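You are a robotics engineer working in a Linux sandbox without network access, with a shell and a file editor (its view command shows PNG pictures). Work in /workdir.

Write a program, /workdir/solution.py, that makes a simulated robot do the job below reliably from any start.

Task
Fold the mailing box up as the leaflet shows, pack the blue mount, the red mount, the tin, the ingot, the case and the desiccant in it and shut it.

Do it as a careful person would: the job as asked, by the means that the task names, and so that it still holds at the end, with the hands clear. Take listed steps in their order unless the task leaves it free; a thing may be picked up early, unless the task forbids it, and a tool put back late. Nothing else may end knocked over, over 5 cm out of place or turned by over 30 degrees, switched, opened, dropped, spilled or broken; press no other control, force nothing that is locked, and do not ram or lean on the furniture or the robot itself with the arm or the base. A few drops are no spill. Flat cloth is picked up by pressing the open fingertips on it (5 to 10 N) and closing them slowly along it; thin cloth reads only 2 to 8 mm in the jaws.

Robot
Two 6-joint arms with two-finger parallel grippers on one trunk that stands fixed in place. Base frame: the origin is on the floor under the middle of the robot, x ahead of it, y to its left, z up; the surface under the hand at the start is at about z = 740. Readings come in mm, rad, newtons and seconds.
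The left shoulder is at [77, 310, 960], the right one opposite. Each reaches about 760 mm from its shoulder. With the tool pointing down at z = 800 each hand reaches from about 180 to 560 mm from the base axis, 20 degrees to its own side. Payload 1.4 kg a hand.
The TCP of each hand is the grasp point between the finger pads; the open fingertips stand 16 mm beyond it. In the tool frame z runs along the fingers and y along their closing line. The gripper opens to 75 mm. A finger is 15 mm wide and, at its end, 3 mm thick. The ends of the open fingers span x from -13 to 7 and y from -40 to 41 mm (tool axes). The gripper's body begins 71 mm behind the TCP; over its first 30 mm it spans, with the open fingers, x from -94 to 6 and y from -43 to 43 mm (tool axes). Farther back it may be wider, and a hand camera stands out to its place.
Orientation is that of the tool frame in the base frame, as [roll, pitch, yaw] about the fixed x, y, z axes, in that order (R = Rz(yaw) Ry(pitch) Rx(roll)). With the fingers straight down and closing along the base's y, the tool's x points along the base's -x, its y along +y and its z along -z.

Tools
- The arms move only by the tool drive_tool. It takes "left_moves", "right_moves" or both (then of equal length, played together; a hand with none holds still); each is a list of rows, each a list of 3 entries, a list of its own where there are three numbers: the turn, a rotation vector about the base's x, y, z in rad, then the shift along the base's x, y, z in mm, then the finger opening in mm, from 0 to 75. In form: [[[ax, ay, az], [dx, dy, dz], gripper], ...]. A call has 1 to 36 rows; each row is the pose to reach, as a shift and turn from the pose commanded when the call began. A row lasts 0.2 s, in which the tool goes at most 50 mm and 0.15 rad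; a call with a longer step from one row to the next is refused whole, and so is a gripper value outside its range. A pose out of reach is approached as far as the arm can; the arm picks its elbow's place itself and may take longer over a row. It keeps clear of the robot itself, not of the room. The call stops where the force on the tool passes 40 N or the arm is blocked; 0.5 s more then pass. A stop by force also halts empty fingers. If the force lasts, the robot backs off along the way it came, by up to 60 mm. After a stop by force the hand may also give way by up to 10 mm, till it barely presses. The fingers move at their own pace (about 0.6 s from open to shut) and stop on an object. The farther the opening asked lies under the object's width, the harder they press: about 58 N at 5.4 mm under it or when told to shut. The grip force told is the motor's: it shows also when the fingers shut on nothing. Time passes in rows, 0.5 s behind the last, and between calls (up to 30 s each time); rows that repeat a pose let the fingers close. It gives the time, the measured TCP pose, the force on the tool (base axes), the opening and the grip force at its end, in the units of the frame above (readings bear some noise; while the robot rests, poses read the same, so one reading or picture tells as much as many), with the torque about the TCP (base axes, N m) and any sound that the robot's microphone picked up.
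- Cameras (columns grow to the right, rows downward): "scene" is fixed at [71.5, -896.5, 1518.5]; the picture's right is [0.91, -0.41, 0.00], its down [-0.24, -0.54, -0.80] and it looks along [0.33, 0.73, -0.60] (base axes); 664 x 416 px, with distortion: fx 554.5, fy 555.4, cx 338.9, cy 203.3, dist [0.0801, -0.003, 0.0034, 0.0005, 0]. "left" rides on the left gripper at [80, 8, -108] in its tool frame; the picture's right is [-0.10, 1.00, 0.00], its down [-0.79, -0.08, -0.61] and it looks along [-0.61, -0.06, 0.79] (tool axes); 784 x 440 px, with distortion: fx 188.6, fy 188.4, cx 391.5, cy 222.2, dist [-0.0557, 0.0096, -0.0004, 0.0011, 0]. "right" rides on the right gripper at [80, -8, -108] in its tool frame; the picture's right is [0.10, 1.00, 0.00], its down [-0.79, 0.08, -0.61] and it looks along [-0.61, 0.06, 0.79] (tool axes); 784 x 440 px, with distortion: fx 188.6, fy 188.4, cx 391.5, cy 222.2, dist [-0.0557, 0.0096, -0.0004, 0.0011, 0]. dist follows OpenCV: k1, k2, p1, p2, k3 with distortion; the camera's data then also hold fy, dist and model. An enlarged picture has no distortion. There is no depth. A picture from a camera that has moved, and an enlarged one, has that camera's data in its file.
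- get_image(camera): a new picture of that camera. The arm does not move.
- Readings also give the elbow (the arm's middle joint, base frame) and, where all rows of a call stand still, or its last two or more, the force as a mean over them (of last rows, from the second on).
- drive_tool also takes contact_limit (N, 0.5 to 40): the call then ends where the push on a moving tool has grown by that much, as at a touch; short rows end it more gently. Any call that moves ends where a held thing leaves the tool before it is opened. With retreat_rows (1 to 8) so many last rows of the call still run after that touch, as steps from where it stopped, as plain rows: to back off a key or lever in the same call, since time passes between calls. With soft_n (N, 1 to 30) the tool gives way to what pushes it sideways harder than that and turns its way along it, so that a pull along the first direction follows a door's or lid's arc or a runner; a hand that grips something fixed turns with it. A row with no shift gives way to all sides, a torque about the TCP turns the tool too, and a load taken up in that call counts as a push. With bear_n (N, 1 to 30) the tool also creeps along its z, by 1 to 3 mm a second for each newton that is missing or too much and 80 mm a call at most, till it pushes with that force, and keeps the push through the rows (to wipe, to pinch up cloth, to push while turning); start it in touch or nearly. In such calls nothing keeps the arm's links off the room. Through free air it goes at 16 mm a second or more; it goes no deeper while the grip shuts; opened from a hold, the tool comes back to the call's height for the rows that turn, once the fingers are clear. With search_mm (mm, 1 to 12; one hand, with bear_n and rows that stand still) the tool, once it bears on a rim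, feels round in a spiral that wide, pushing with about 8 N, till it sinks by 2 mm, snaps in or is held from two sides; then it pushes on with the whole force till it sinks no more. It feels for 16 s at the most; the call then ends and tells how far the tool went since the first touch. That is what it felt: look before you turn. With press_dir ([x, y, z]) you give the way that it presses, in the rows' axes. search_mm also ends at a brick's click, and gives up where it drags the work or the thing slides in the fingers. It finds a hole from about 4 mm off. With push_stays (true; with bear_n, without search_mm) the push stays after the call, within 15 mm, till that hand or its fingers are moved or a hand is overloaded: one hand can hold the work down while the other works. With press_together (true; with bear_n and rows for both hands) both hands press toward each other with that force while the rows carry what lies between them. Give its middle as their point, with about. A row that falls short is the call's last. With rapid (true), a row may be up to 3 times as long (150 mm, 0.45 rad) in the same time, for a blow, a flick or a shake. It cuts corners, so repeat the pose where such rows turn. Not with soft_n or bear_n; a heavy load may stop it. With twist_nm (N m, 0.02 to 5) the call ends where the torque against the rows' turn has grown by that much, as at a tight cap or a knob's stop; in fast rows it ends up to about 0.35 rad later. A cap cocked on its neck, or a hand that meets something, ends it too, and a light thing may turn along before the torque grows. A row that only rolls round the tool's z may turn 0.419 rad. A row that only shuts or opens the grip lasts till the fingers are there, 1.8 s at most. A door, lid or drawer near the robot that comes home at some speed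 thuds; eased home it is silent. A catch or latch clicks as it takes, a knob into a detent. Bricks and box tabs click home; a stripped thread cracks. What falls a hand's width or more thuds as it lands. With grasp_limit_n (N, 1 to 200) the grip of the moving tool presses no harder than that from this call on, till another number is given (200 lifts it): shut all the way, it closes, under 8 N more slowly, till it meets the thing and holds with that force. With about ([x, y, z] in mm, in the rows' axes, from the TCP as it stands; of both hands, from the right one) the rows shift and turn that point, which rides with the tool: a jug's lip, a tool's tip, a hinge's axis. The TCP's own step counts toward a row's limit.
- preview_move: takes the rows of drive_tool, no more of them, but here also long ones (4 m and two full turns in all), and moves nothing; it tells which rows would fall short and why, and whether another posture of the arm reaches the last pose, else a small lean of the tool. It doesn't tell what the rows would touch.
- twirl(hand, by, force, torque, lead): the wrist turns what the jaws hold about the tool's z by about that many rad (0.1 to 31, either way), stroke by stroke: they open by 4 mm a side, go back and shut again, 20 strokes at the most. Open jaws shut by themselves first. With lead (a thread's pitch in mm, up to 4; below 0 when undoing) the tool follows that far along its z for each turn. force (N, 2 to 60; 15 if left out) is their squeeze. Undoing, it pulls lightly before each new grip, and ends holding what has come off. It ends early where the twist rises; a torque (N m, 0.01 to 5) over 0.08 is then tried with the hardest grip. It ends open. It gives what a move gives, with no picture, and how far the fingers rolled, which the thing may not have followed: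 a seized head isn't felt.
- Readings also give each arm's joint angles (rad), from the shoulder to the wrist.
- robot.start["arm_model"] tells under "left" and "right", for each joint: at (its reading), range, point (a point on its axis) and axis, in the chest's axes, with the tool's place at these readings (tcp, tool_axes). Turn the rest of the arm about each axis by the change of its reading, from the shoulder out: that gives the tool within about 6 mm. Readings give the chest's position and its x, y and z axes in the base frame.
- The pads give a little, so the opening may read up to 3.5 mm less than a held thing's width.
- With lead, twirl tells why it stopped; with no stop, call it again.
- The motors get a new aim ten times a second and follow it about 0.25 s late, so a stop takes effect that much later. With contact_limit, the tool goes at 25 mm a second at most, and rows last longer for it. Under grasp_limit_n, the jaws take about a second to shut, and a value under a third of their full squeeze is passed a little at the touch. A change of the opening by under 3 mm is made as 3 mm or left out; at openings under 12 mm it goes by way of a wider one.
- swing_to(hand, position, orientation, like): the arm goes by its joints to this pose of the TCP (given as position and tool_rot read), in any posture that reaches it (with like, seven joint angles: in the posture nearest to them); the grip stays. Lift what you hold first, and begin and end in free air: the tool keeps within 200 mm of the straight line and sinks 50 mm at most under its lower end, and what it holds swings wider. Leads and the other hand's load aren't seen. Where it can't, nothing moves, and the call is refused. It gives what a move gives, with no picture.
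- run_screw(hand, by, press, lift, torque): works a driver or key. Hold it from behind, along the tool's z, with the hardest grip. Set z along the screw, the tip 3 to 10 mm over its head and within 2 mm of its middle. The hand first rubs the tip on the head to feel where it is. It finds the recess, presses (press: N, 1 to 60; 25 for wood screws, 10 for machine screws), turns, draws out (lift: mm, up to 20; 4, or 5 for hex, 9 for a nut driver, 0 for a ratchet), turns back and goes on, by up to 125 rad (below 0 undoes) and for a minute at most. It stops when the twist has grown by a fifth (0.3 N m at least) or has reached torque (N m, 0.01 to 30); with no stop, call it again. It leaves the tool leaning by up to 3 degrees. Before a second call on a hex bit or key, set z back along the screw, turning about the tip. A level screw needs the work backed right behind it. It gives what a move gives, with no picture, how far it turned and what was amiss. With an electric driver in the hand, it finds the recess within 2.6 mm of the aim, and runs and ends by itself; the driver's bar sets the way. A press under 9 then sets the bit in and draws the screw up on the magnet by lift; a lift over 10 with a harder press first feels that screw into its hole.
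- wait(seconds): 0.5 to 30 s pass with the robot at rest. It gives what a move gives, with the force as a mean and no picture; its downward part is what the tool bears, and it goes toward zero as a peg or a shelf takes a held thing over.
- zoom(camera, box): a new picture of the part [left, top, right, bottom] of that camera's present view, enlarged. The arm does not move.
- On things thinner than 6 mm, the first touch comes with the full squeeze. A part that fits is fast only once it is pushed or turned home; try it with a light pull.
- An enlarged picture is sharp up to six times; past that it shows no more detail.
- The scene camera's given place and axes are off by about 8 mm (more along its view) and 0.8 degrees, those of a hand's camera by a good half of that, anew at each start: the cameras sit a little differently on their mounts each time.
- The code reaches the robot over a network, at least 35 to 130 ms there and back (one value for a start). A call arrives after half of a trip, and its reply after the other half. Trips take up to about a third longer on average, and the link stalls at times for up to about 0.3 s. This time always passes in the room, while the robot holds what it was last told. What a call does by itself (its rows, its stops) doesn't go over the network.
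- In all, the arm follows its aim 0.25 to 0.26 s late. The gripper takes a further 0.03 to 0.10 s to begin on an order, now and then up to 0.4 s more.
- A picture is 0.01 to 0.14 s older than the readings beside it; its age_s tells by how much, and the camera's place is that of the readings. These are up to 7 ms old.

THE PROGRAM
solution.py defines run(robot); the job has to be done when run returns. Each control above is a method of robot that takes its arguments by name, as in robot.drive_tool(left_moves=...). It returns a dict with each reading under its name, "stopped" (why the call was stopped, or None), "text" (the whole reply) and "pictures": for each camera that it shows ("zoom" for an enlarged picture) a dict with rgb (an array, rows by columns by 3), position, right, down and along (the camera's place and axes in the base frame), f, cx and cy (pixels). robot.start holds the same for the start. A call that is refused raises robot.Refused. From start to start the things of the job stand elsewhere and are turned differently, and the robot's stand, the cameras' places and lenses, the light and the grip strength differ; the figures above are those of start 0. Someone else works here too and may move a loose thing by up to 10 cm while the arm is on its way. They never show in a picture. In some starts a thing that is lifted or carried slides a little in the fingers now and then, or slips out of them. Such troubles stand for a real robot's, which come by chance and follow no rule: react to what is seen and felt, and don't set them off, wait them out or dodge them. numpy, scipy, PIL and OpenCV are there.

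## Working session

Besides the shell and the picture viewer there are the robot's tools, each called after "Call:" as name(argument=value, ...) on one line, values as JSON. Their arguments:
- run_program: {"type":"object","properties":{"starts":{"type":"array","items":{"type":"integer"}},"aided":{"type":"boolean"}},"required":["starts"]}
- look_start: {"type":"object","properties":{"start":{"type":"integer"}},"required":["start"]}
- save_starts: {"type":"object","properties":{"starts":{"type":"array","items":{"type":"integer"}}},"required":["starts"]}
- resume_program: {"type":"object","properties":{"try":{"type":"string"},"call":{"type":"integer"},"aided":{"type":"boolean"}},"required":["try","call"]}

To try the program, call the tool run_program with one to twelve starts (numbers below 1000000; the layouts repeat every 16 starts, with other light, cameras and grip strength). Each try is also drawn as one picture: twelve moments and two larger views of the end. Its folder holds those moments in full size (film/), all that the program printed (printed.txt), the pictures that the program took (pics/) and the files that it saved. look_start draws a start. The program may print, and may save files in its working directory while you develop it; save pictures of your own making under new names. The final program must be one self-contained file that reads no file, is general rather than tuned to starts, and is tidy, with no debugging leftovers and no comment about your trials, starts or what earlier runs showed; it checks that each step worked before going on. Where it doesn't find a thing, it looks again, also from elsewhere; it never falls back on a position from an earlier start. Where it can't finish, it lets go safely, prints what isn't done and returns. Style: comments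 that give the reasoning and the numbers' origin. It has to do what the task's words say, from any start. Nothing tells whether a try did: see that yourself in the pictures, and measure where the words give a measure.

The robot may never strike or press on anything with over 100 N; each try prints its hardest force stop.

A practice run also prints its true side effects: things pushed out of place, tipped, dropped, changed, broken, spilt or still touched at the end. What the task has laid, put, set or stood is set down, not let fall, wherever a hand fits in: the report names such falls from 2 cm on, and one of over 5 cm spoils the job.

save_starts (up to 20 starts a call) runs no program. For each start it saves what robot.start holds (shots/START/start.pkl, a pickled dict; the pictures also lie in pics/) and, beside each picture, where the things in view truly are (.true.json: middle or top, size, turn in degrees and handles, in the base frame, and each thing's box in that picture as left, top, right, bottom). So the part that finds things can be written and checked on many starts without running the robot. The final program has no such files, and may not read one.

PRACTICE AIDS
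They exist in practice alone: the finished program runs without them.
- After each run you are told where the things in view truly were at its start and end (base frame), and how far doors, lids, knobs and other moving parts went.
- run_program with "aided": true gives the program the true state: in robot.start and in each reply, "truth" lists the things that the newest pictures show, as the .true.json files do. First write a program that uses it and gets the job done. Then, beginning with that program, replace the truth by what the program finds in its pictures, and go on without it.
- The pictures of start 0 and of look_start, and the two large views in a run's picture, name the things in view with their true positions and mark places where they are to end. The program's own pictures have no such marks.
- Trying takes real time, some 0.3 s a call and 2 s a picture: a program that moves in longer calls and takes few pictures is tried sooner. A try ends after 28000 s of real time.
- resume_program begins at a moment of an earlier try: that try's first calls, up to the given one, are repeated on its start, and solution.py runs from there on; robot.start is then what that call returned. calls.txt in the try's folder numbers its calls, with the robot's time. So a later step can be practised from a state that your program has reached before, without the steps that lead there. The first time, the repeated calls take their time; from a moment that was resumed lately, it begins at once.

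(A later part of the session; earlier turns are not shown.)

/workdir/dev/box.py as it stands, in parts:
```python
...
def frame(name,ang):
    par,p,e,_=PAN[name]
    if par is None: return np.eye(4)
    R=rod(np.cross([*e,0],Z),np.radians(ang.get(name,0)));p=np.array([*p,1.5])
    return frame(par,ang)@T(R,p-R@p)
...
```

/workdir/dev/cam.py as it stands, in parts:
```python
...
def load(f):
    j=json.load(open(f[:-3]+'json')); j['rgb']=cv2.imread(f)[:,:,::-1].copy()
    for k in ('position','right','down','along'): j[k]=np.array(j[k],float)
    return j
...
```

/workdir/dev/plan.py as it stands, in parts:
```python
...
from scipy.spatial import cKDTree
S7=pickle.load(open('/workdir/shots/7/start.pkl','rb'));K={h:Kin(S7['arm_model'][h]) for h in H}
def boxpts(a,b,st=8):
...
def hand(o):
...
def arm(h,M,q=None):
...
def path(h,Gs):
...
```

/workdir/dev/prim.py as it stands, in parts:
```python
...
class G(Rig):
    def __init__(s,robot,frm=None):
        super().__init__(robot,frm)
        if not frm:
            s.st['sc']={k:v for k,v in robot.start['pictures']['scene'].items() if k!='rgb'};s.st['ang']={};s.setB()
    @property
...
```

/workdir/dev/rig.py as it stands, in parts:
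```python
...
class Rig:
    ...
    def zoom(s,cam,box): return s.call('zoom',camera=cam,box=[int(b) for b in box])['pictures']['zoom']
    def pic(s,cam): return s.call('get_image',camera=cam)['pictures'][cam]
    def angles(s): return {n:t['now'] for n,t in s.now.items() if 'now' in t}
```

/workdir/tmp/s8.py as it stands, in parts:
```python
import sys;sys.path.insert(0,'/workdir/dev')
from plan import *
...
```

View /workdir/tmp/m0.png

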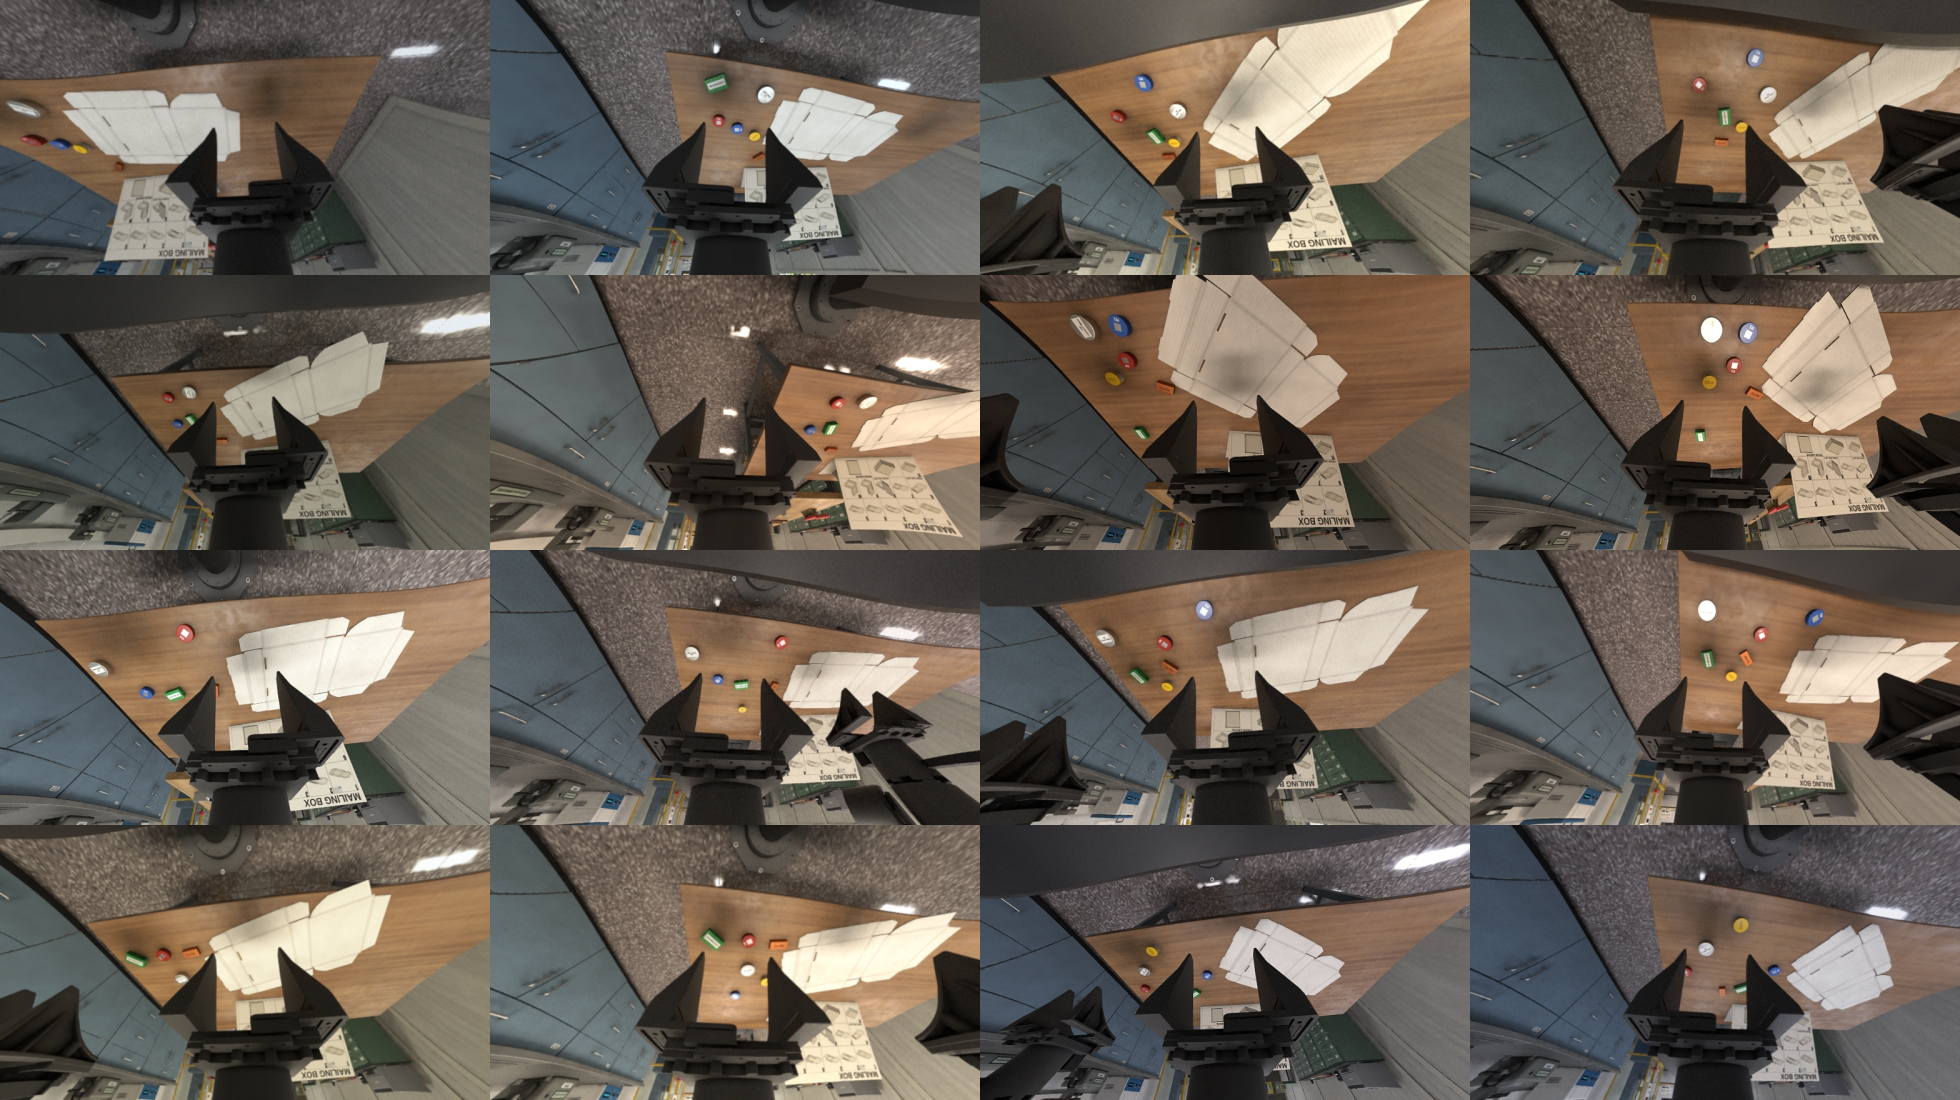

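```bash
mkdir -p /workdir/src /workdir/old; cd /workdir; cat > src/a_core.py <<'E'
import itertools

import cv2
import numpy as np
from scipy.ndimage import map_coordinates
from scipy.optimize import least_squares
from scipy.spatial.transform import Rotation

# Units: mm, N and degrees; only joint angles and rotation vectors are in rad. Poses are 4 x 4.
X, Y, Z = np.eye(3)
TABLE = 740.0
TIP = np.array([-1.0, 0.0, 16.0])  # middle of the fingertips, in the tool frame


class Failed(Exception):
    """A step did not do what it should."""


# ---------------------------------------------------------------- geometry

def sin(degrees):
    return np.sin(np.radians(degrees))


def cos(degrees):
    return np.cos(np.radians(degrees))


def unit(v):
    return v / np.linalg.norm(v, axis=-1, keepdims=True)


def spin(vector):
    """The matrix of a rotation vector."""
    return cv2.Rodrigues(np.asarray(vector, float))[0]


def spin_of(R):
    return Rotation.from_matrix(R).as_rotvec()


def turn(axis, degrees):
    return spin(np.radians(degrees) * np.asarray(axis, float))


def rigid(R=None, p=(0, 0, 0)):
    M = np.eye(4)
    if R is not None:
        M[:3, :3] = R
    M[:3, 3] = p
    return M


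def shift(x, y, z):
    return rigid(None, (x, y, z))


def about(point, R):
    return rigid(R, point - R @ point)


def inv(M):
    return rigid(M[:3, :3].T, -M[:3, :3].T @ M[:3, 3])


def apply(M, points):
    return np.asarray(points, float) @ M[:3, :3].T + M[:3, 3]


def nudge(six):
    """A small pose change from three turns (degrees) and three shifts."""
    return rigid(spin(np.radians(six[:3])), six[3:6])


def nudge_of(M):
    return np.r_[np.degrees(spin_of(M[:3, :3])), M[:3, 3]]


def on_table(x, y, yaw=0.0):
    return rigid(turn(Z, yaw), (x, y, TABLE))


def heading(v):
    return np.degrees(np.arctan2(v[1], v[0]))


def wrap(degrees, period=360):
    return (degrees + period / 2) % period - period / 2


def pointing(along, x_axis):
    """The tool's orientation from the direction of its fingers and of its x axis."""
    return np.column_stack([x_axis, np.cross(along, x_axis), along])


def upright(camera_side, lean=0.0, lean_side=0.0):
    """Fingers down and the camera toward one heading, then the wrist leant toward another."""
    down = pointing(-Z, np.array([cos(camera_side), sin(camera_side), 0]))
    return turn([-sin(lean_side), cos(lean_side), 0], lean) @ down


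def put(R, place, point=TIP):
    """The tool pose that has this orientation and brings a point of the tool to a place."""
    return rigid(R, np.asarray(place, float) - R @ point)


def finger(offset):
    """The tip of the finger that stands this far along the closing line."""
    return TIP + offset * Y


def between(A, B, t, point=TIP):
    R = spin(t * spin_of(B[:3, :3] @ A[:3, :3].T)) @ A[:3, :3]
    return put(R, (1 - t) * apply(A, point) + t * apply(B, point), point)


def gap(A, B):
    """How far two poses lie apart, in mm and in rad."""
    return np.linalg.norm(B[:3, 3] - A[:3, 3]), np.linalg.norm(spin_of(B[:3, :3] @ A[:3, :3].T))


# ---------------------------------------------------------------- the arms

JOINTS = [0, 1, 3, 4, 5, 6]  # the third of the seven listed joints does not move
# Joint stiffness in N m/rad, from how far the tool trails its command under a known force.
STIFFNESS = np.array([80.0, 80.0, 80.0, 10.0, 10.0, 10.0])


def camera_pose(picture):
    axes = np.array([picture['right'], picture['down'], picture['along']]).T
    return rigid(Rotation.from_matrix(axes).as_matrix(), picture['position'])


class Arm:
    """One arm: its kinematics, its errors and the command that it was last given.

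    The readings lie some degrees off the truth. `errors` holds what explains that: the offsets
    of the six joints, the sag of four of them per N m, and small shifts of the arm's base and
    of its camera. All poses that go in or out are true ones.
    """

    def __init__(self, name, start):
        model = start['arm_model'][name]
        chest = rigid(None, (0, 0, round(start['chest position'][2])))
        self.name = name
        self.zero = np.array(model['at'])[JOINTS]
        self.low, self.high = np.array(model['range'])[JOINTS].T
        self.points = apply(chest, model['point'])[JOINTS]
        self.axes = unit(np.array(model['axis'])[JOINTS])
        self.tool = chest @ rigid(Rotation.from_matrix(np.array(model['tool_axes']).T).as_matrix(),
                                  model['tcp'])
        self.errors = np.zeros(22)
        self.opening = start[name + '_opening']  # the opening last asked for
        self.read(start)
        self.mount = inv(self.reading) @ camera_pose(start['pictures'][name])
        self.give_in()

    def read(self, reply):
        R = Rotation.from_euler('xyz', reply[self.name + '_tool_rot']).as_matrix()
        self.reading = rigid(R, reply[self.name + '_position'])
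        self.joints = np.array(reply[self.name + '_joint angles'])[JOINTS]
        self.width = reply[self.name + '_opening']

    def give_in(self):
        """After a stop the command lies where the tool is."""
        self.command, self.aim, self.bias = self.reading, self.joints, np.zeros(6)

    def chain(self, q):
        """The tool pose that these joint angles give, with each joint's point and axis."""
        M, points, axes = np.eye(4), [], []
        for point, axis, angle in zip(self.points, self.axes, q - self.zero):
            points.append(apply(M, point))
            axes.append(M[:3, :3] @ axis)
            M = M @ about(point, spin(axis * angle))
        return M @ self.tool, np.array(points), np.array(axes)

    def bend(self, q, errors):
        """What the true joint angles have over their readings."""
        M, points, axes = self.chain(q)
        # Rough masses in kg of upper arm, forearm, wrist and hand, and the joints that bear each.
        loads = ((1.5, points[1:3].mean(0), 2), (1.0, points[2:4].mean(0), 3),
                 (0.4, points[4], 4), (0.9, apply(M, (-44, 0, -100)), 6))
        torque = np.zeros(6)
        for mass, place, n in loads:
            torque[:n] -= 9.81e-3 * mass * (np.cross(axes[:n], place - points[:n]))[:, 2]
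        return np.radians(errors[:6] + np.r_[0, errors[6:10], 0] * torque)

    def pose(self, q=None, errors=None):
        """The true pose of the tool at these readings, by default the present ones."""
        q = self.joints if q is None else q
        errors = self.errors if errors is None else errors
        base = rigid(None, self.points[1])
        return base @ nudge(errors[10:16]) @ inv(base) @ self.chain(q + self.bend(q, errors))[0]

    def eye(self, q=None, errors=None):
        errors = self.errors if errors is None else errors
        return self.pose(q, errors) @ self.mount @ nudge(errors[16:])

    def solve(self, goal, q=None):
        """The readings that bring the tool to a true pose, and by how many mm they miss it.

        At a joint's end the fingertips' place goes before the tool's direction: a turn of 1 rad
        counts as 100 mm.
        """
        if q is None:  # elbow up, facing the goal
            facing = -np.radians(heading(goal[:3, 3] - self.points[0]))
            roll = np.radians(wrap(heading(goal[:3, 0]) - 180)) + facing
            q = np.array([facing, 0.8, 1.3, 1.0, 1.57, roll])
        low, high = self.low + 0.015, self.high - 0.015
        q = np.clip(q, low, high)
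        base = rigid(None, self.points[1])
        goal = base @ inv(nudge(self.errors[10:16])) @ inv(base) @ goal
        bend, step = self.bend(q, self.errors), np.zeros(6)
        for _ in range(40):
            if np.abs(step).max() > 0.02:
                bend = self.bend(q, self.errors)
            M, points, axes = self.chain(q + bend)
            tip = apply(M, TIP)
            miss = np.r_[apply(goal, TIP) - tip, 100 * spin_of(goal[:3, :3] @ M[:3, :3].T)]
            J = np.vstack([np.cross(axes, tip - points).T, 100 * axes.T])
            pull = J.T @ miss
            J[:, ((q <= low) & (pull < 0)) | ((q >= high) & (pull > 0))] = 0
            step = np.linalg.solve(J.T @ J + 20 * np.eye(6), J.T @ miss)
            if np.abs(step).max() < 2e-4:
                break
            q = np.clip(q + step * min(1, 0.4 / np.abs(step).max()), low, high)
        return q, np.linalg.norm(miss)

    def spring(self, q, force, point):
        """How far the joints' commands have to lie beyond q to push with this force."""
        M, points, axes = self.chain(q)
        return np.cross(axes, apply(M, point) - points) @ force / 1000 / STIFFNESS

    def margin(self, q):
        return np.degrees(min((q - self.low).min(), (self.high - q).min()))


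class Rig:
    """The robot, moved by true poses. Those of `move` are given in the frame `self.frame`."""

    def __init__(self, robot):
        self.robot = robot
        self.left, self.right = Arm('left', robot.start), Arm('right', robot.start)
        self.frame = np.eye(4)
        self.heard = ''

    def call(self, name, **arguments):
        reply = getattr(self.robot, name)(**arguments)
        if 'left_position' in reply:
            self.left.read(reply)
            self.right.read(reply)
        self.heard += ''.join(line for line in reply['text'].splitlines() if 'heard' in line)
        return reply

    def wait(self, seconds):
        self.call('wait', seconds=seconds)

    def play(self, arm, rows, **options):
        """Drives through rows of (joint aim, joint bias, opening)."""
        for first in range(0, len(rows), 36):
            moves, start = [], arm.command
            for arm.aim, arm.bias, arm.opening in rows[first:first + 36]:
                arm.command = arm.chain(np.clip(arm.aim + arm.bias, arm.low + 0.01, arm.high - 0.01))[0]
                moves.append([spin_of(arm.command[:3, :3] @ start[:3, :3].T).tolist(),
                              (arm.command[:3, 3] - start[:3, 3]).tolist(),
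                              float(np.clip(arm.opening, 0, 75))])
            reply = self.call('drive_tool', **{arm.name + '_moves': moves}, **options)
            if reply['stopped'] or 'hand out of reach' in reply['text']:
                arm.give_in()
                raise Failed(f'the {arm.name} hand stopped: {reply["stopped"] or "out of reach"}')

    @staticmethod
    def rows(arm, knots, mm, rad):
        """Cuts the way between knots of (aim, bias, opening) into rows of at most mm and rad."""
        rows = []
        for a, b in zip(knots, knots[1:]):
            far, angle = gap(arm.chain(a[0] + a[1])[0], arm.chain(b[0] + b[1])[0])
            n = int(max(far / mm, angle / rad)) + 1
            rows += [[u + (v - u) * (i + 1) / n for u, v in zip(a, b)] for i in range(n)]
        return rows

    def move(self, arm, poses, opening=None, push=None, point=TIP, mm=35, rad=0.12, rest=0,
             **options):
        """Leads the fingertips along straight lines through one pose or several.

        The joints are soft, so a force is made by commanding beyond the pose: `push` is that
        force at `point`. It and `opening` are one for all poses or a list with one for each.
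        """
        poses = poses if isinstance(poses, list) else [poses]
        pushes = push if isinstance(push, list) else [push] * len(poses)
        openings = opening if isinstance(opening, list) else [opening] * len(poses)
        at_once = opening is not None and not isinstance(opening, list)
        knots = [(arm.aim, arm.bias, opening if at_once else arm.opening)]
        here = arm.pose(arm.aim)
        for pose, force, width in zip(poses, pushes, openings):
            goal, (q, bias, was) = self.frame @ pose, knots[-1]
            far, angle = gap(here, goal)
            n = int(max(far / mm, angle / rad)) + 1
            force = np.zeros(3) if force is None else self.frame[:3, :3] @ np.array(force, float)
            for t in np.arange(1, n + 1) / n:
                q, miss = arm.solve(between(here, goal, t, point), q)
                if miss > 20:
                    raise Failed(f'a pose is out of the {arm.name} arm\'s reach')
                knots.append((q, (1 - t) * bias + t * arm.spring(q, force, point),
                              was if width is None else was + t * (width - was)))
            here = goal
        rows = self.rows(arm, knots, min(1.2 * mm, 46), min(1.2 * rad, 0.14))
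        self.play(arm, rows + rows[-1:] * rest, **options)

    def steer(self, arm, pose, times=1):
        """Brings the tool to a pose against an unknown load: what it lacks is added to the command."""
        for _ in range(times):
            q = arm.solve(self.frame @ pose, arm.aim)[0]
            bias = arm.bias + arm.aim - arm.joints
            self.play(arm, self.rows(arm, [(arm.aim, arm.bias, arm.opening), (q, bias, arm.opening)],
                                     6, 0.05))

    def grip(self, arm, opening, rest=2, **options):
        self.play(arm, [(arm.aim, arm.bias, opening)] * (1 + rest), **options)

    def swing(self, arm, goal, opening=None):
        """Goes through free air to a pose of the base frame, by the joints, so that none wraps."""
        q, miss = arm.solve(goal)
        if miss > 20:
            raise Failed(f'a pose is out of the {arm.name} arm\'s reach')
        opening = arm.opening if opening is None else opening
        start, knots = arm.aim, [(arm.aim, arm.bias, opening)]
        floor = min(apply(arm.pose(start), TIP)[2], apply(goal, TIP)[2])
        n = int(np.abs(q - start).max() / 0.1) + 1
        for t in np.arange(1, n + 1) / n:
            way = start + t * (q - start)
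            pose = arm.pose(way)
            dip = floor - apply(pose, TIP)[2]
            if dip > 2:
                way = arm.solve(shift(0, 0, dip) @ pose, way)[0]
            knots.append((way, np.zeros(6), opening))
        self.play(arm, self.rows(arm, knots, 44, 0.135))

    def where(self, arm):
        """The true pose of the tool in `self.frame`."""
        return inv(self.frame) @ arm.pose()

    def tip(self, arm, point=TIP):
        return apply(self.where(arm), point)
E
cat > dev/build.py <<'E'
import glob
src='\n\n'.join(open(f).read() for f in sorted(glob.glob('/workdir/src/*.py')))
open('/workdir/dev/main.py','w').write(src)
E
python3 dev/build.py; cat > tmp/views.py <<'E'
import sys;sys.path.insert(0,'/workdir/dev')
from main import *
import pickle,time
import plan
S=pickle.load(open('/workdir/shots/7/start.pkl','rb'))
rng=np.random.default_rng(0);out={}
for h in ('left','right'):
    A=Arm(h,S);V=[];t0=time.time();n=0
    while len(V)<34:
        p=[rng.uniform(290,470),rng.uniform(20,420) if h=='left' else rng.uniform(-260,70),rng.uniform(65,170)+740]
        az=180+rng.uniform(-100,100);l=rng.uniform(0,58);la=rng.uniform(0,360)
        M=put(upright(az,l,la),p);q,e=A.solve(M);n+=1
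        if e>.5 or A.margin(q)<7: continue
        P=apply(M,plan.hand(75));_,Q,_=A.chain(q)
        if P[:,2].min()<790 or P[:,0].max()>535 or (P[:,0]<215)[P[:,2]<935].any() or Q[3][0]>530 or (Q[3][0]<250 and Q[3][2]<980): continue
        W=apply(on_table(420,170),[[u,v,0] for u in np.linspace(-140,140,6) for v in np.linspace(-180,330,10)])
        c=apply(inv(A.eye(q)),W);x=c[:,:2]/c[:,2:]
        ok=(c[:,2]>20)&(abs(x[:,0])<2)&(abs(x[:,1])<1.15)&~((x[:,1]>.05)&(abs(x[:,0]-.15)<.8))
        if ok.mean()<.6: continue
        V.append((q,M))
    order=[0]
    while len(order)<len(V): order.append(min((i for i in range(len(V)) if i not in order),key=lambda i:abs(V[i][0]-V[order[-1]][0]).sum()))
    out[h]=[V[i][1] for i in order];print(h,n,time.time()-t0,np.degrees([v[0] for v in V]).std(0))
pickle.dump(out,open('/workdir/tmp/views.pkl','wb'))
A=Arm('left',S);print(np.degrees(A.joints),np.degrees(A.solve(A.pose())[0]));print(np.degrees(A.solve(put(upright(240),[400,300,800]))[0]))
E
python3 tmp/views.py
cat > dev/exp.py <<'E'
from main import *
import pickle
def run(robot):
    g=Rig(robot);V=pickle.load(open('/workdir/tmp/views.pkl','rb'));D=[]
    park={'left':put(upright(200),[270,560,930]),'right':put(upright(160),[270,-480,930])}
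    g.swing(g.right,park['right'])
    for a in (g.left,g.right):
        for M in V[a.name]:
            was=a.joints
            try: g.swing(a,M)
            except Failed as e: print(e);continue
            r=g.call('get_image',camera=a.name);D.append((a.name,a.joints,a.reading,was,a.aim,r['pictures'][a.name]))
        g.swing(a,park[a.name])
    pickle.dump((robot.start,D),open('views.pkl','wb'))
E
```

```text
left 153 0.5517318248748779 [20.9 14.2 18.8 18.9 22.3 40.7]
right 332 1.8990697860717773 [17.3 15.4 23.7 25.4 19.7 33.9]
[45.4 19.7 87.7 72.3 90.3 45.3] [45.4 19.7 87.7 72.3 90.3 45.3]
[ -5.9  29.4 106.4  44.2  90.   54.1]
```

```bash
cd /workdir && ls && ls dev src tmp | head -120 && cat src/a_core.py
```

```text
dev
old
pics
runs
shots
solution.py
src
start0
tmp
dev:
__pycache__
box.py
build.py
c7.py
cam.py
exp.py
flat.py
kin.py
main.py
mont.py
plan.py
prim.py
rig.py
steps.py

src:
a_core.py

tmp:
cal.py
cal2.py
cal7.pkl
cal7_left.pkl
cal7_right.pkl
carve.py
coll.py
coll2.py
coll3.py
geo.py
leaf.py
leaflet.png
m0.png
m1.png
reach.py
rect.py
s1.py
s2.py
s3.py
s4.py
s5.py
s6.py
s7.py
s8.py
stiff.py
top.py
top2.py
views.pkl
views.py
import itertools

import cv2
import numpy as np
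from scipy.ndimage import map_coordinates
from scipy.optimize import least_squares
from scipy.spatial.transform import Rotation

# Units: mm, N and degrees; only joint angles and rotation vectors are in rad. Poses are 4 x 4.
X, Y, Z = np.eye(3)
TABLE = 740.0
TIP = np.array([-1.0, 0.0, 16.0])  # middle of the fingertips, in the tool frame


class Failed(Exception):
    """A step did not do what it should."""


# ---------------------------------------------------------------- geometry

def sin(degrees):
    return np.sin(np.radians(degrees))


def cos(degrees):
    return np.cos(np.radians(degrees))


def unit(v):
    return v / np.linalg.norm(v, axis=-1, keepdims=True)


def spin(vector):
    """The matrix of a rotation vector."""
    return cv2.Rodrigues(np.asarray(vector, float))[0]


def spin_of(R):
    return Rotation.from_matrix(R).as_rotvec()


def turn(axis, degrees):
    return spin(np.radians(degrees) * np.asarray(axis, float))


def rigid(R=None, p=(0, 0, 0)):
    M = np.eye(4)
    if R is not None:
        M[:3, :3] = R
    M[:3, 3] = p
    return M


def shift(x, y, z):
    return rigid(None, (x, y, z))


def about(point, R):
    return rigid(R, point - R @ point)


def inv(M):
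    return rigid(M[:3, :3].T, -M[:3, :3].T @ M[:3, 3])


def apply(M, points):
    return np.asarray(points, float) @ M[:3, :3].T + M[:3, 3]


def nudge(six):
    """A small pose change from three turns (degrees) and three shifts."""
    return rigid(spin(np.radians(six[:3])), six[3:6])


def nudge_of(M):
    return np.r_[np.degrees(spin_of(M[:3, :3])), M[:3, 3]]


def on_table(x, y, yaw=0.0):
    return rigid(turn(Z, yaw), (x, y, TABLE))


def heading(v):
    return np.degrees(np.arctan2(v[1], v[0]))


def wrap(degrees, period=360):
    return (degrees + period / 2) % period - period / 2


def pointing(along, x_axis):
    """The tool's orientation from the direction of its fingers and of its x axis."""
    return np.column_stack([x_axis, np.cross(along, x_axis), along])


def upright(camera_side, lean=0.0, lean_side=0.0):
    """Fingers down and the camera toward one heading, then the wrist leant toward another."""
    down = pointing(-Z, np.array([cos(camera_side), sin(camera_side), 0]))
    return turn([-sin(lean_side), cos(lean_side), 0], lean) @ down


def put(R, place, point=TIP):
    """The tool pose that has this orientation and brings a point of the tool to a place."""
    return rigid(R, np.asarray(place, float) - R @ point)


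def finger(offset):
    """The tip of the finger that stands this far along the closing line."""
    return TIP + offset * Y


def between(A, B, t, point=TIP):
    R = spin(t * spin_of(B[:3, :3] @ A[:3, :3].T)) @ A[:3, :3]
    return put(R, (1 - t) * apply(A, point) + t * apply(B, point), point)


def gap(A, B):
    """How far two poses lie apart, in mm and in rad."""
    return np.linalg.norm(B[:3, 3] - A[:3, 3]), np.linalg.norm(spin_of(B[:3, :3] @ A[:3, :3].T))


# ---------------------------------------------------------------- the arms

JOINTS = [0, 1, 3, 4, 5, 6]  # the third of the seven listed joints does not move
# Joint stiffness in N m/rad, from how far the tool trails its command under a known force.
STIFFNESS = np.array([80.0, 80.0, 80.0, 10.0, 10.0, 10.0])


def camera_pose(picture):
    axes = np.array([picture['right'], picture['down'], picture['along']]).T
    return rigid(Rotation.from_matrix(axes).as_matrix(), picture['position'])


class Arm:
    """One arm: its kinematics, its errors and the command that it was last given.

    The readings lie some degrees off the truth. `errors` holds what explains that: the offsets
    of the six joints, the sag of four of them per N m, and small shifts of the arm's base and
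    of its camera. All poses that go in or out are true ones.
    """

    def __init__(self, name, start):
        model = start['arm_model'][name]
        chest = rigid(None, (0, 0, round(start['chest position'][2])))
        self.name = name
        self.zero = np.array(model['at'])[JOINTS]
        self.low, self.high = np.array(model['range'])[JOINTS].T
        self.points = apply(chest, model['point'])[JOINTS]
        self.axes = unit(np.array(model['axis'])[JOINTS])
        self.tool = chest @ rigid(Rotation.from_matrix(np.array(model['tool_axes']).T).as_matrix(),
                                  model['tcp'])
        self.errors = np.zeros(22)
        self.opening = start[name + '_opening']  # the opening last asked for
        self.read(start)
        self.mount = inv(self.reading) @ camera_pose(start['pictures'][name])
        self.give_in()

    def read(self, reply):
        R = Rotation.from_euler('xyz', reply[self.name + '_tool_rot']).as_matrix()
        self.reading = rigid(R, reply[self.name + '_position'])
        self.joints = np.array(reply[self.name + '_joint angles'])[JOINTS]
        self.width = reply[self.name + '_opening']

    def give_in(self):
        """After a stop the command lies where the tool is."""
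        self.command, self.aim, self.bias = self.reading, self.joints, np.zeros(6)

    def chain(self, q):
        """The tool pose that these joint angles give, with each joint's point and axis."""
        M, points, axes = np.eye(4), [], []
        for point, axis, angle in zip(self.points, self.axes, q - self.zero):
            points.append(apply(M, point))
            axes.append(M[:3, :3] @ axis)
            M = M @ about(point, spin(axis * angle))
        return M @ self.tool, np.array(points), np.array(axes)

    def bend(self, q, errors):
        """What the true joint angles have over their readings."""
        M, points, axes = self.chain(q)
        # Rough masses in kg of upper arm, forearm, wrist and hand, and the joints that bear each.
        loads = ((1.5, points[1:3].mean(0), 2), (1.0, points[2:4].mean(0), 3),
                 (0.4, points[4], 4), (0.9, apply(M, (-44, 0, -100)), 6))
        torque = np.zeros(6)
        for mass, place, n in loads:
            torque[:n] -= 9.81e-3 * mass * (np.cross(axes[:n], place - points[:n]))[:, 2]
        return np.radians(errors[:6] + np.r_[0, errors[6:10], 0] * torque)

    def pose(self, q=None, errors=None):
        """The true pose of the tool at these readings, by default the present ones."""
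        q = self.joints if q is None else q
        errors = self.errors if errors is None else errors
        base = rigid(None, self.points[1])
        return base @ nudge(errors[10:16]) @ inv(base) @ self.chain(q + self.bend(q, errors))[0]

    def eye(self, q=None, errors=None):
        errors = self.errors if errors is None else errors
        return self.pose(q, errors) @ self.mount @ nudge(errors[16:])

    def solve(self, goal, q=None):
        """The readings that bring the tool to a true pose, and by how many mm they miss it.

        At a joint's end the fingertips' place goes before the tool's direction: a turn of 1 rad
        counts as 100 mm.
        """
        if q is None:  # elbow up, facing the goal
            facing = -np.radians(heading(goal[:3, 3] - self.points[0]))
            roll = np.radians(wrap(heading(goal[:3, 0]) - 180)) + facing
            q = np.array([facing, 0.8, 1.3, 1.0, 1.57, roll])
        low, high = self.low + 0.015, self.high - 0.015
        q = np.clip(q, low, high)
        base = rigid(None, self.points[1])
        goal = base @ inv(nudge(self.errors[10:16])) @ inv(base) @ goal
        bend, step = self.bend(q, self.errors), np.zeros(6)
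        for _ in range(40):
            if np.abs(step).max() > 0.02:
                bend = self.bend(q, self.errors)
            M, points, axes = self.chain(q + bend)
            tip = apply(M, TIP)
            miss = np.r_[apply(goal, TIP) - tip, 100 * spin_of(goal[:3, :3] @ M[:3, :3].T)]
            J = np.vstack([np.cross(axes, tip - points).T, 100 * axes.T])
            pull = J.T @ miss
            J[:, ((q <= low) & (pull < 0)) | ((q >= high) & (pull > 0))] = 0
            step = np.linalg.solve(J.T @ J + 20 * np.eye(6), J.T @ miss)
            if np.abs(step).max() < 2e-4:
                break
            q = np.clip(q + step * min(1, 0.4 / np.abs(step).max()), low, high)
        return q, np.linalg.norm(miss)

    def spring(self, q, force, point):
        """How far the joints' commands have to lie beyond q to push with this force."""
        M, points, axes = self.chain(q)
        return np.cross(axes, apply(M, point) - points) @ force / 1000 / STIFFNESS

    def margin(self, q):
        return np.degrees(min((q - self.low).min(), (self.high - q).min()))


class Rig:
    """The robot, moved by true poses. Those of `move` are given in the frame `self.frame`."""

    def __init__(self, robot):
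        self.robot = robot
        self.left, self.right = Arm('left', robot.start), Arm('right', robot.start)
        self.frame = np.eye(4)
        self.heard = ''

    def call(self, name, **arguments):
        reply = getattr(self.robot, name)(**arguments)
        if 'left_position' in reply:
            self.left.read(reply)
            self.right.read(reply)
        self.heard += ''.join(line for line in reply['text'].splitlines() if 'heard' in line)
        return reply

    def wait(self, seconds):
        self.call('wait', seconds=seconds)

    def play(self, arm, rows, **options):
        """Drives through rows of (joint aim, joint bias, opening)."""
        for first in range(0, len(rows), 36):
            moves, start = [], arm.command
            for arm.aim, arm.bias, arm.opening in rows[first:first + 36]:
                arm.command = arm.chain(np.clip(arm.aim + arm.bias, arm.low + 0.01, arm.high - 0.01))[0]
                moves.append([spin_of(arm.command[:3, :3] @ start[:3, :3].T).tolist(),
                              (arm.command[:3, 3] - start[:3, 3]).tolist(),
                              float(np.clip(arm.opening, 0, 75))])
            reply = self.call('drive_tool', **{arm.name + '_moves': moves}, **options)
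            if reply['stopped'] or 'hand out of reach' in reply['text']:
                arm.give_in()
                raise Failed(f'the {arm.name} hand stopped: {reply["stopped"] or "out of reach"}')

    @staticmethod
    def rows(arm, knots, mm, rad):
        """Cuts the way between knots of (aim, bias, opening) into rows of at most mm and rad."""
        rows = []
        for a, b in zip(knots, knots[1:]):
            far, angle = gap(arm.chain(a[0] + a[1])[0], arm.chain(b[0] + b[1])[0])
            n = int(max(far / mm, angle / rad)) + 1
            rows += [[u + (v - u) * (i + 1) / n for u, v in zip(a, b)] for i in range(n)]
        return rows

    def move(self, arm, poses, opening=None, push=None, point=TIP, mm=35, rad=0.12, rest=0,
             **options):
        """Leads the fingertips along straight lines through one pose or several.

        The joints are soft, so a force is made by commanding beyond the pose: `push` is that
        force at `point`. It and `opening` are one for all poses or a list with one for each.
        """
        poses = poses if isinstance(poses, list) else [poses]
        pushes = push if isinstance(push, list) else [push] * len(poses)
        openings = opening if isinstance(opening, list) else [opening] * len(poses)
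        at_once = opening is not None and not isinstance(opening, list)
        knots = [(arm.aim, arm.bias, opening if at_once else arm.opening)]
        here = arm.pose(arm.aim)
        for pose, force, width in zip(poses, pushes, openings):
            goal, (q, bias, was) = self.frame @ pose, knots[-1]
            far, angle = gap(here, goal)
            n = int(max(far / mm, angle / rad)) + 1
            force = np.zeros(3) if force is None else self.frame[:3, :3] @ np.array(force, float)
            for t in np.arange(1, n + 1) / n:
                q, miss = arm.solve(between(here, goal, t, point), q)
                if miss > 20:
                    raise Failed(f'a pose is out of the {arm.name} arm\'s reach')
                knots.append((q, (1 - t) * bias + t * arm.spring(q, force, point),
                              was if width is None else was + t * (width - was)))
            here = goal
        rows = self.rows(arm, knots, min(1.2 * mm, 46), min(1.2 * rad, 0.14))
        self.play(arm, rows + rows[-1:] * rest, **options)

    def steer(self, arm, pose, times=1):
        """Brings the tool to a pose against an unknown load: what it lacks is added to the command."""
        for _ in range(times):
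            q = arm.solve(self.frame @ pose, arm.aim)[0]
            bias = arm.bias + arm.aim - arm.joints
            self.play(arm, self.rows(arm, [(arm.aim, arm.bias, arm.opening), (q, bias, arm.opening)],
                                     6, 0.05))

    def grip(self, arm, opening, rest=2, **options):
        self.play(arm, [(arm.aim, arm.bias, opening)] * (1 + rest), **options)

    def swing(self, arm, goal, opening=None):
        """Goes through free air to a pose of the base frame, by the joints, so that none wraps."""
        q, miss = arm.solve(goal)
        if miss > 20:
            raise Failed(f'a pose is out of the {arm.name} arm\'s reach')
        opening = arm.opening if opening is None else opening
        start, knots = arm.aim, [(arm.aim, arm.bias, opening)]
        floor = min(apply(arm.pose(start), TIP)[2], apply(goal, TIP)[2])
        n = int(np.abs(q - start).max() / 0.1) + 1
        for t in np.arange(1, n + 1) / n:
            way = start + t * (q - start)
            pose = arm.pose(way)
            dip = floor - apply(pose, TIP)[2]
            if dip > 2:
                way = arm.solve(shift(0, 0, dip) @ pose, way)[0]
            knots.append((way, np.zeros(6), opening))
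        self.play(arm, self.rows(arm, knots, 44, 0.135))

    def where(self, arm):
        """The true pose of the tool in `self.frame`."""
        return inv(self.frame) @ arm.pose()

    def tip(self, arm, point=TIP):
        return apply(self.where(arm), point)
```

```bash
cd /workdir && cat dev/exp.py && cat solution.py && cat dev/build.py && cat dev/box.py && cat tmp/cal2.py
```

```text
from main import *
import pickle
def run(robot):
    g=Rig(robot);V=pickle.load(open('/workdir/tmp/views.pkl','rb'));D=[]
    park={'left':put(upright(200),[270,560,930]),'right':put(upright(160),[270,-480,930])}
    g.swing(g.right,park['right'])
    for a in (g.left,g.right):
        for M in V[a.name]:
            was=a.joints
            try: g.swing(a,M)
            except Failed as e: print(e);continue
            r=g.call('get_image',camera=a.name);D.append((a.name,a.joints,a.reading,was,a.aim,r['pictures'][a.name]))
        g.swing(a,park[a.name])
    pickle.dump((robot.start,D),open('views.pkl','wb'))
import sys, traceback
sys.path.insert(0,'/workdir/dev')
def run(robot):
    import exp
    exp.run(robot)
import glob
src='\n\n'.join(open(f).read() for f in sorted(glob.glob('/workdir/src/*.py')))
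open('/workdir/dev/main.py','w').write(src)
from kin import *
Z=np.array([0,0,1.])
def _m(P,su=1,sv=1): return [(su*u,sv*v) for u,v in P]
def _sym(P): return P+_m(P,-1)[::-1]
PAN={'base':(None,None,None,_sym([(96.5,-86.6),(96.5,86.6)]))}
for n,su in (('near',-1),('far',1)):
    PAN[n+' side']=('base',(su*96.5,0),(su,0),_m([(96.5,-83.3),(145,-83.3),(145,83.3),(96.5,83.3)],su))
    for m,sv in (('front',-1),('back',1)):
        PAN[f'{n} {m} ear']=(n+' side',(su*121,sv*83.3),(0,sv),_m([(99.5,83.3),(143,83.3),(143,119),(134,140),(99.5,140)],su,sv))
PAN['front wall']=('base',(0,-86.6),(0,-1),_sym([(97.5,-86.6),(97.5,-134.7)]))
PAN['wall top']=('front wall',(0,-134.7),(0,-1),_sym([(93,-134.7),(93,-141.3)]))
PAN['inner wall']=('wall top',(0,-141.3),(0,-1),_sym([(93,-141.3),(90.5,-184),(70,-184),(69,-187),(37,-187),(36,-184)]))
PAN['back wall']=('base',(0,86.6),(0,1),_sym([(97.5,86.6),(97.5,134.3)]))
PAN['lid']=('back wall',(0,134.3),(0,1),_sym([(92.5,134.3),(92.5,297.6)]))
for n,su in (('near',-1),('far',1)):
    PAN[n+' wing']=('lid',(su*92.5,215),(su,0),_m([(92.5,139),(95,139),(104.5,146),(121,164),(133,184),(133,275),(92.5,290)],su))
PAN['flap']=('lid',(0,297.6),(0,1),_sym([(87.5,297.6),(76,337)]))
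TRUE={n:n.replace('near','left').replace('far','right').replace('wing','lid wing').replace('flap','lid flap') for n in PAN if n!='base'}
def frame(name,ang):
    par,p,e,_=PAN[name]
    if par is None: return np.eye(4)
    R=rod(np.cross([*e,0],Z),np.radians(ang.get(name,0)));p=np.array([*p,1.5])
    return frame(par,ang)@T(R,p-R@p)
def pinch(name,along,out,slant,flip):
    """tool pose (flat coordinates) with the tip `out` from the hinge, `along` it; slant about the panel's normal"""
    _,p,e,_=PAN[name];e=np.array([*e,0.]);t=np.abs(np.cross(e,Z))
    d=-(e*np.cos(np.radians(slant))+t*np.sin(np.radians(slant)))
    return T(tool(d,flip*np.cross(Z,d)),np.array([*p,1.5])+t*along+e*out)@T(p=[1,0,-16])
import sys,glob,pickle;sys.path.insert(0,'dev')
from flat import *
from rig import pose
out=pickle.load(open('tmp/cal7.pkl','rb'));s=pickle.load(open('shots/7/start.pkl','rb'))
np.set_printoptions(precision=2,suppress=True,linewidth=200)
for h in ('left','right'):
    k=Kin(s['arm_model'][h]);X=inv(pose(s,h))@camT(s['pictures'][h]);D=[(r,C) for c,r,C in out if c==h]
    print('fk vs reading',np.array([k.fk(np.array(r[h+'_joint angles'])[J])[:3,3]-r[h+'_position'] for r,C in D]).std(0))
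    def model(x,r):
        q=np.array(r[h+'_joint angles'])[J];M,P,A=k.fk(q,True)
        ms=[(1.5,(P[1]+P[2])/2,2),(1.0,(P[2]+P[3])/2,3),(.4,P[4],4),(.9,(M@[-44,0,-100,1])[:3],6)]
        tau=np.array([sum(m*9.81e-3*np.cross(c-P[i],[0,0,-1])@A[i] for m,c,n in ms if i<n) for i in range(6)])
        dq=np.radians(x[:6])+np.radians(np.r_[0,x[12:16],0])*tau
        Mt=k.fk(q+dq)@inv(M)@pose(r,h)
        return T(rv(np.radians(x[16:19])),x[19:22])@Mt@X@T(rv(np.radians(x[6:9])),x[9:12])
    def res(x):
        o=[]
        for r,C in D:
            E=inv(inv(X).dot(np.eye(4)))@np.eye(4)
            A=model(x,r)@inv(X);Bm=C@inv(X)
            o.append(np.r_[Bm[:3,3]-A[:3,3],np.degrees(tov(Bm[:3,:3]@A[:3,:3].T))])
        return np.array(o)
    for name,sg in (('off',[3]*6+[.5]*3+[3]*3+[1e-3]*4+[1e-3]*6),('+sag',[3]*6+[.5]*3+[3]*3+[.3,.3,1,1]+[1e-3]*6),('+base',[3]*6+[.5]*3+[3]*3+[.3,.3,1,1]+[.5]*3+[5]*3)):
        o=least_squares(lambda x:np.r_[(res(x)/[.7,.7,.7,.2,.2,.2]).ravel(),x/sg],np.zeros(22))
        print(h,name,o.x,'\n  rms',np.sqrt((res(o.x)**2).mean(0)))
    print(res(o.x))
    pickle.dump(o.x,open(f'tmp/cal7_{h}.pkl','wb'))
```

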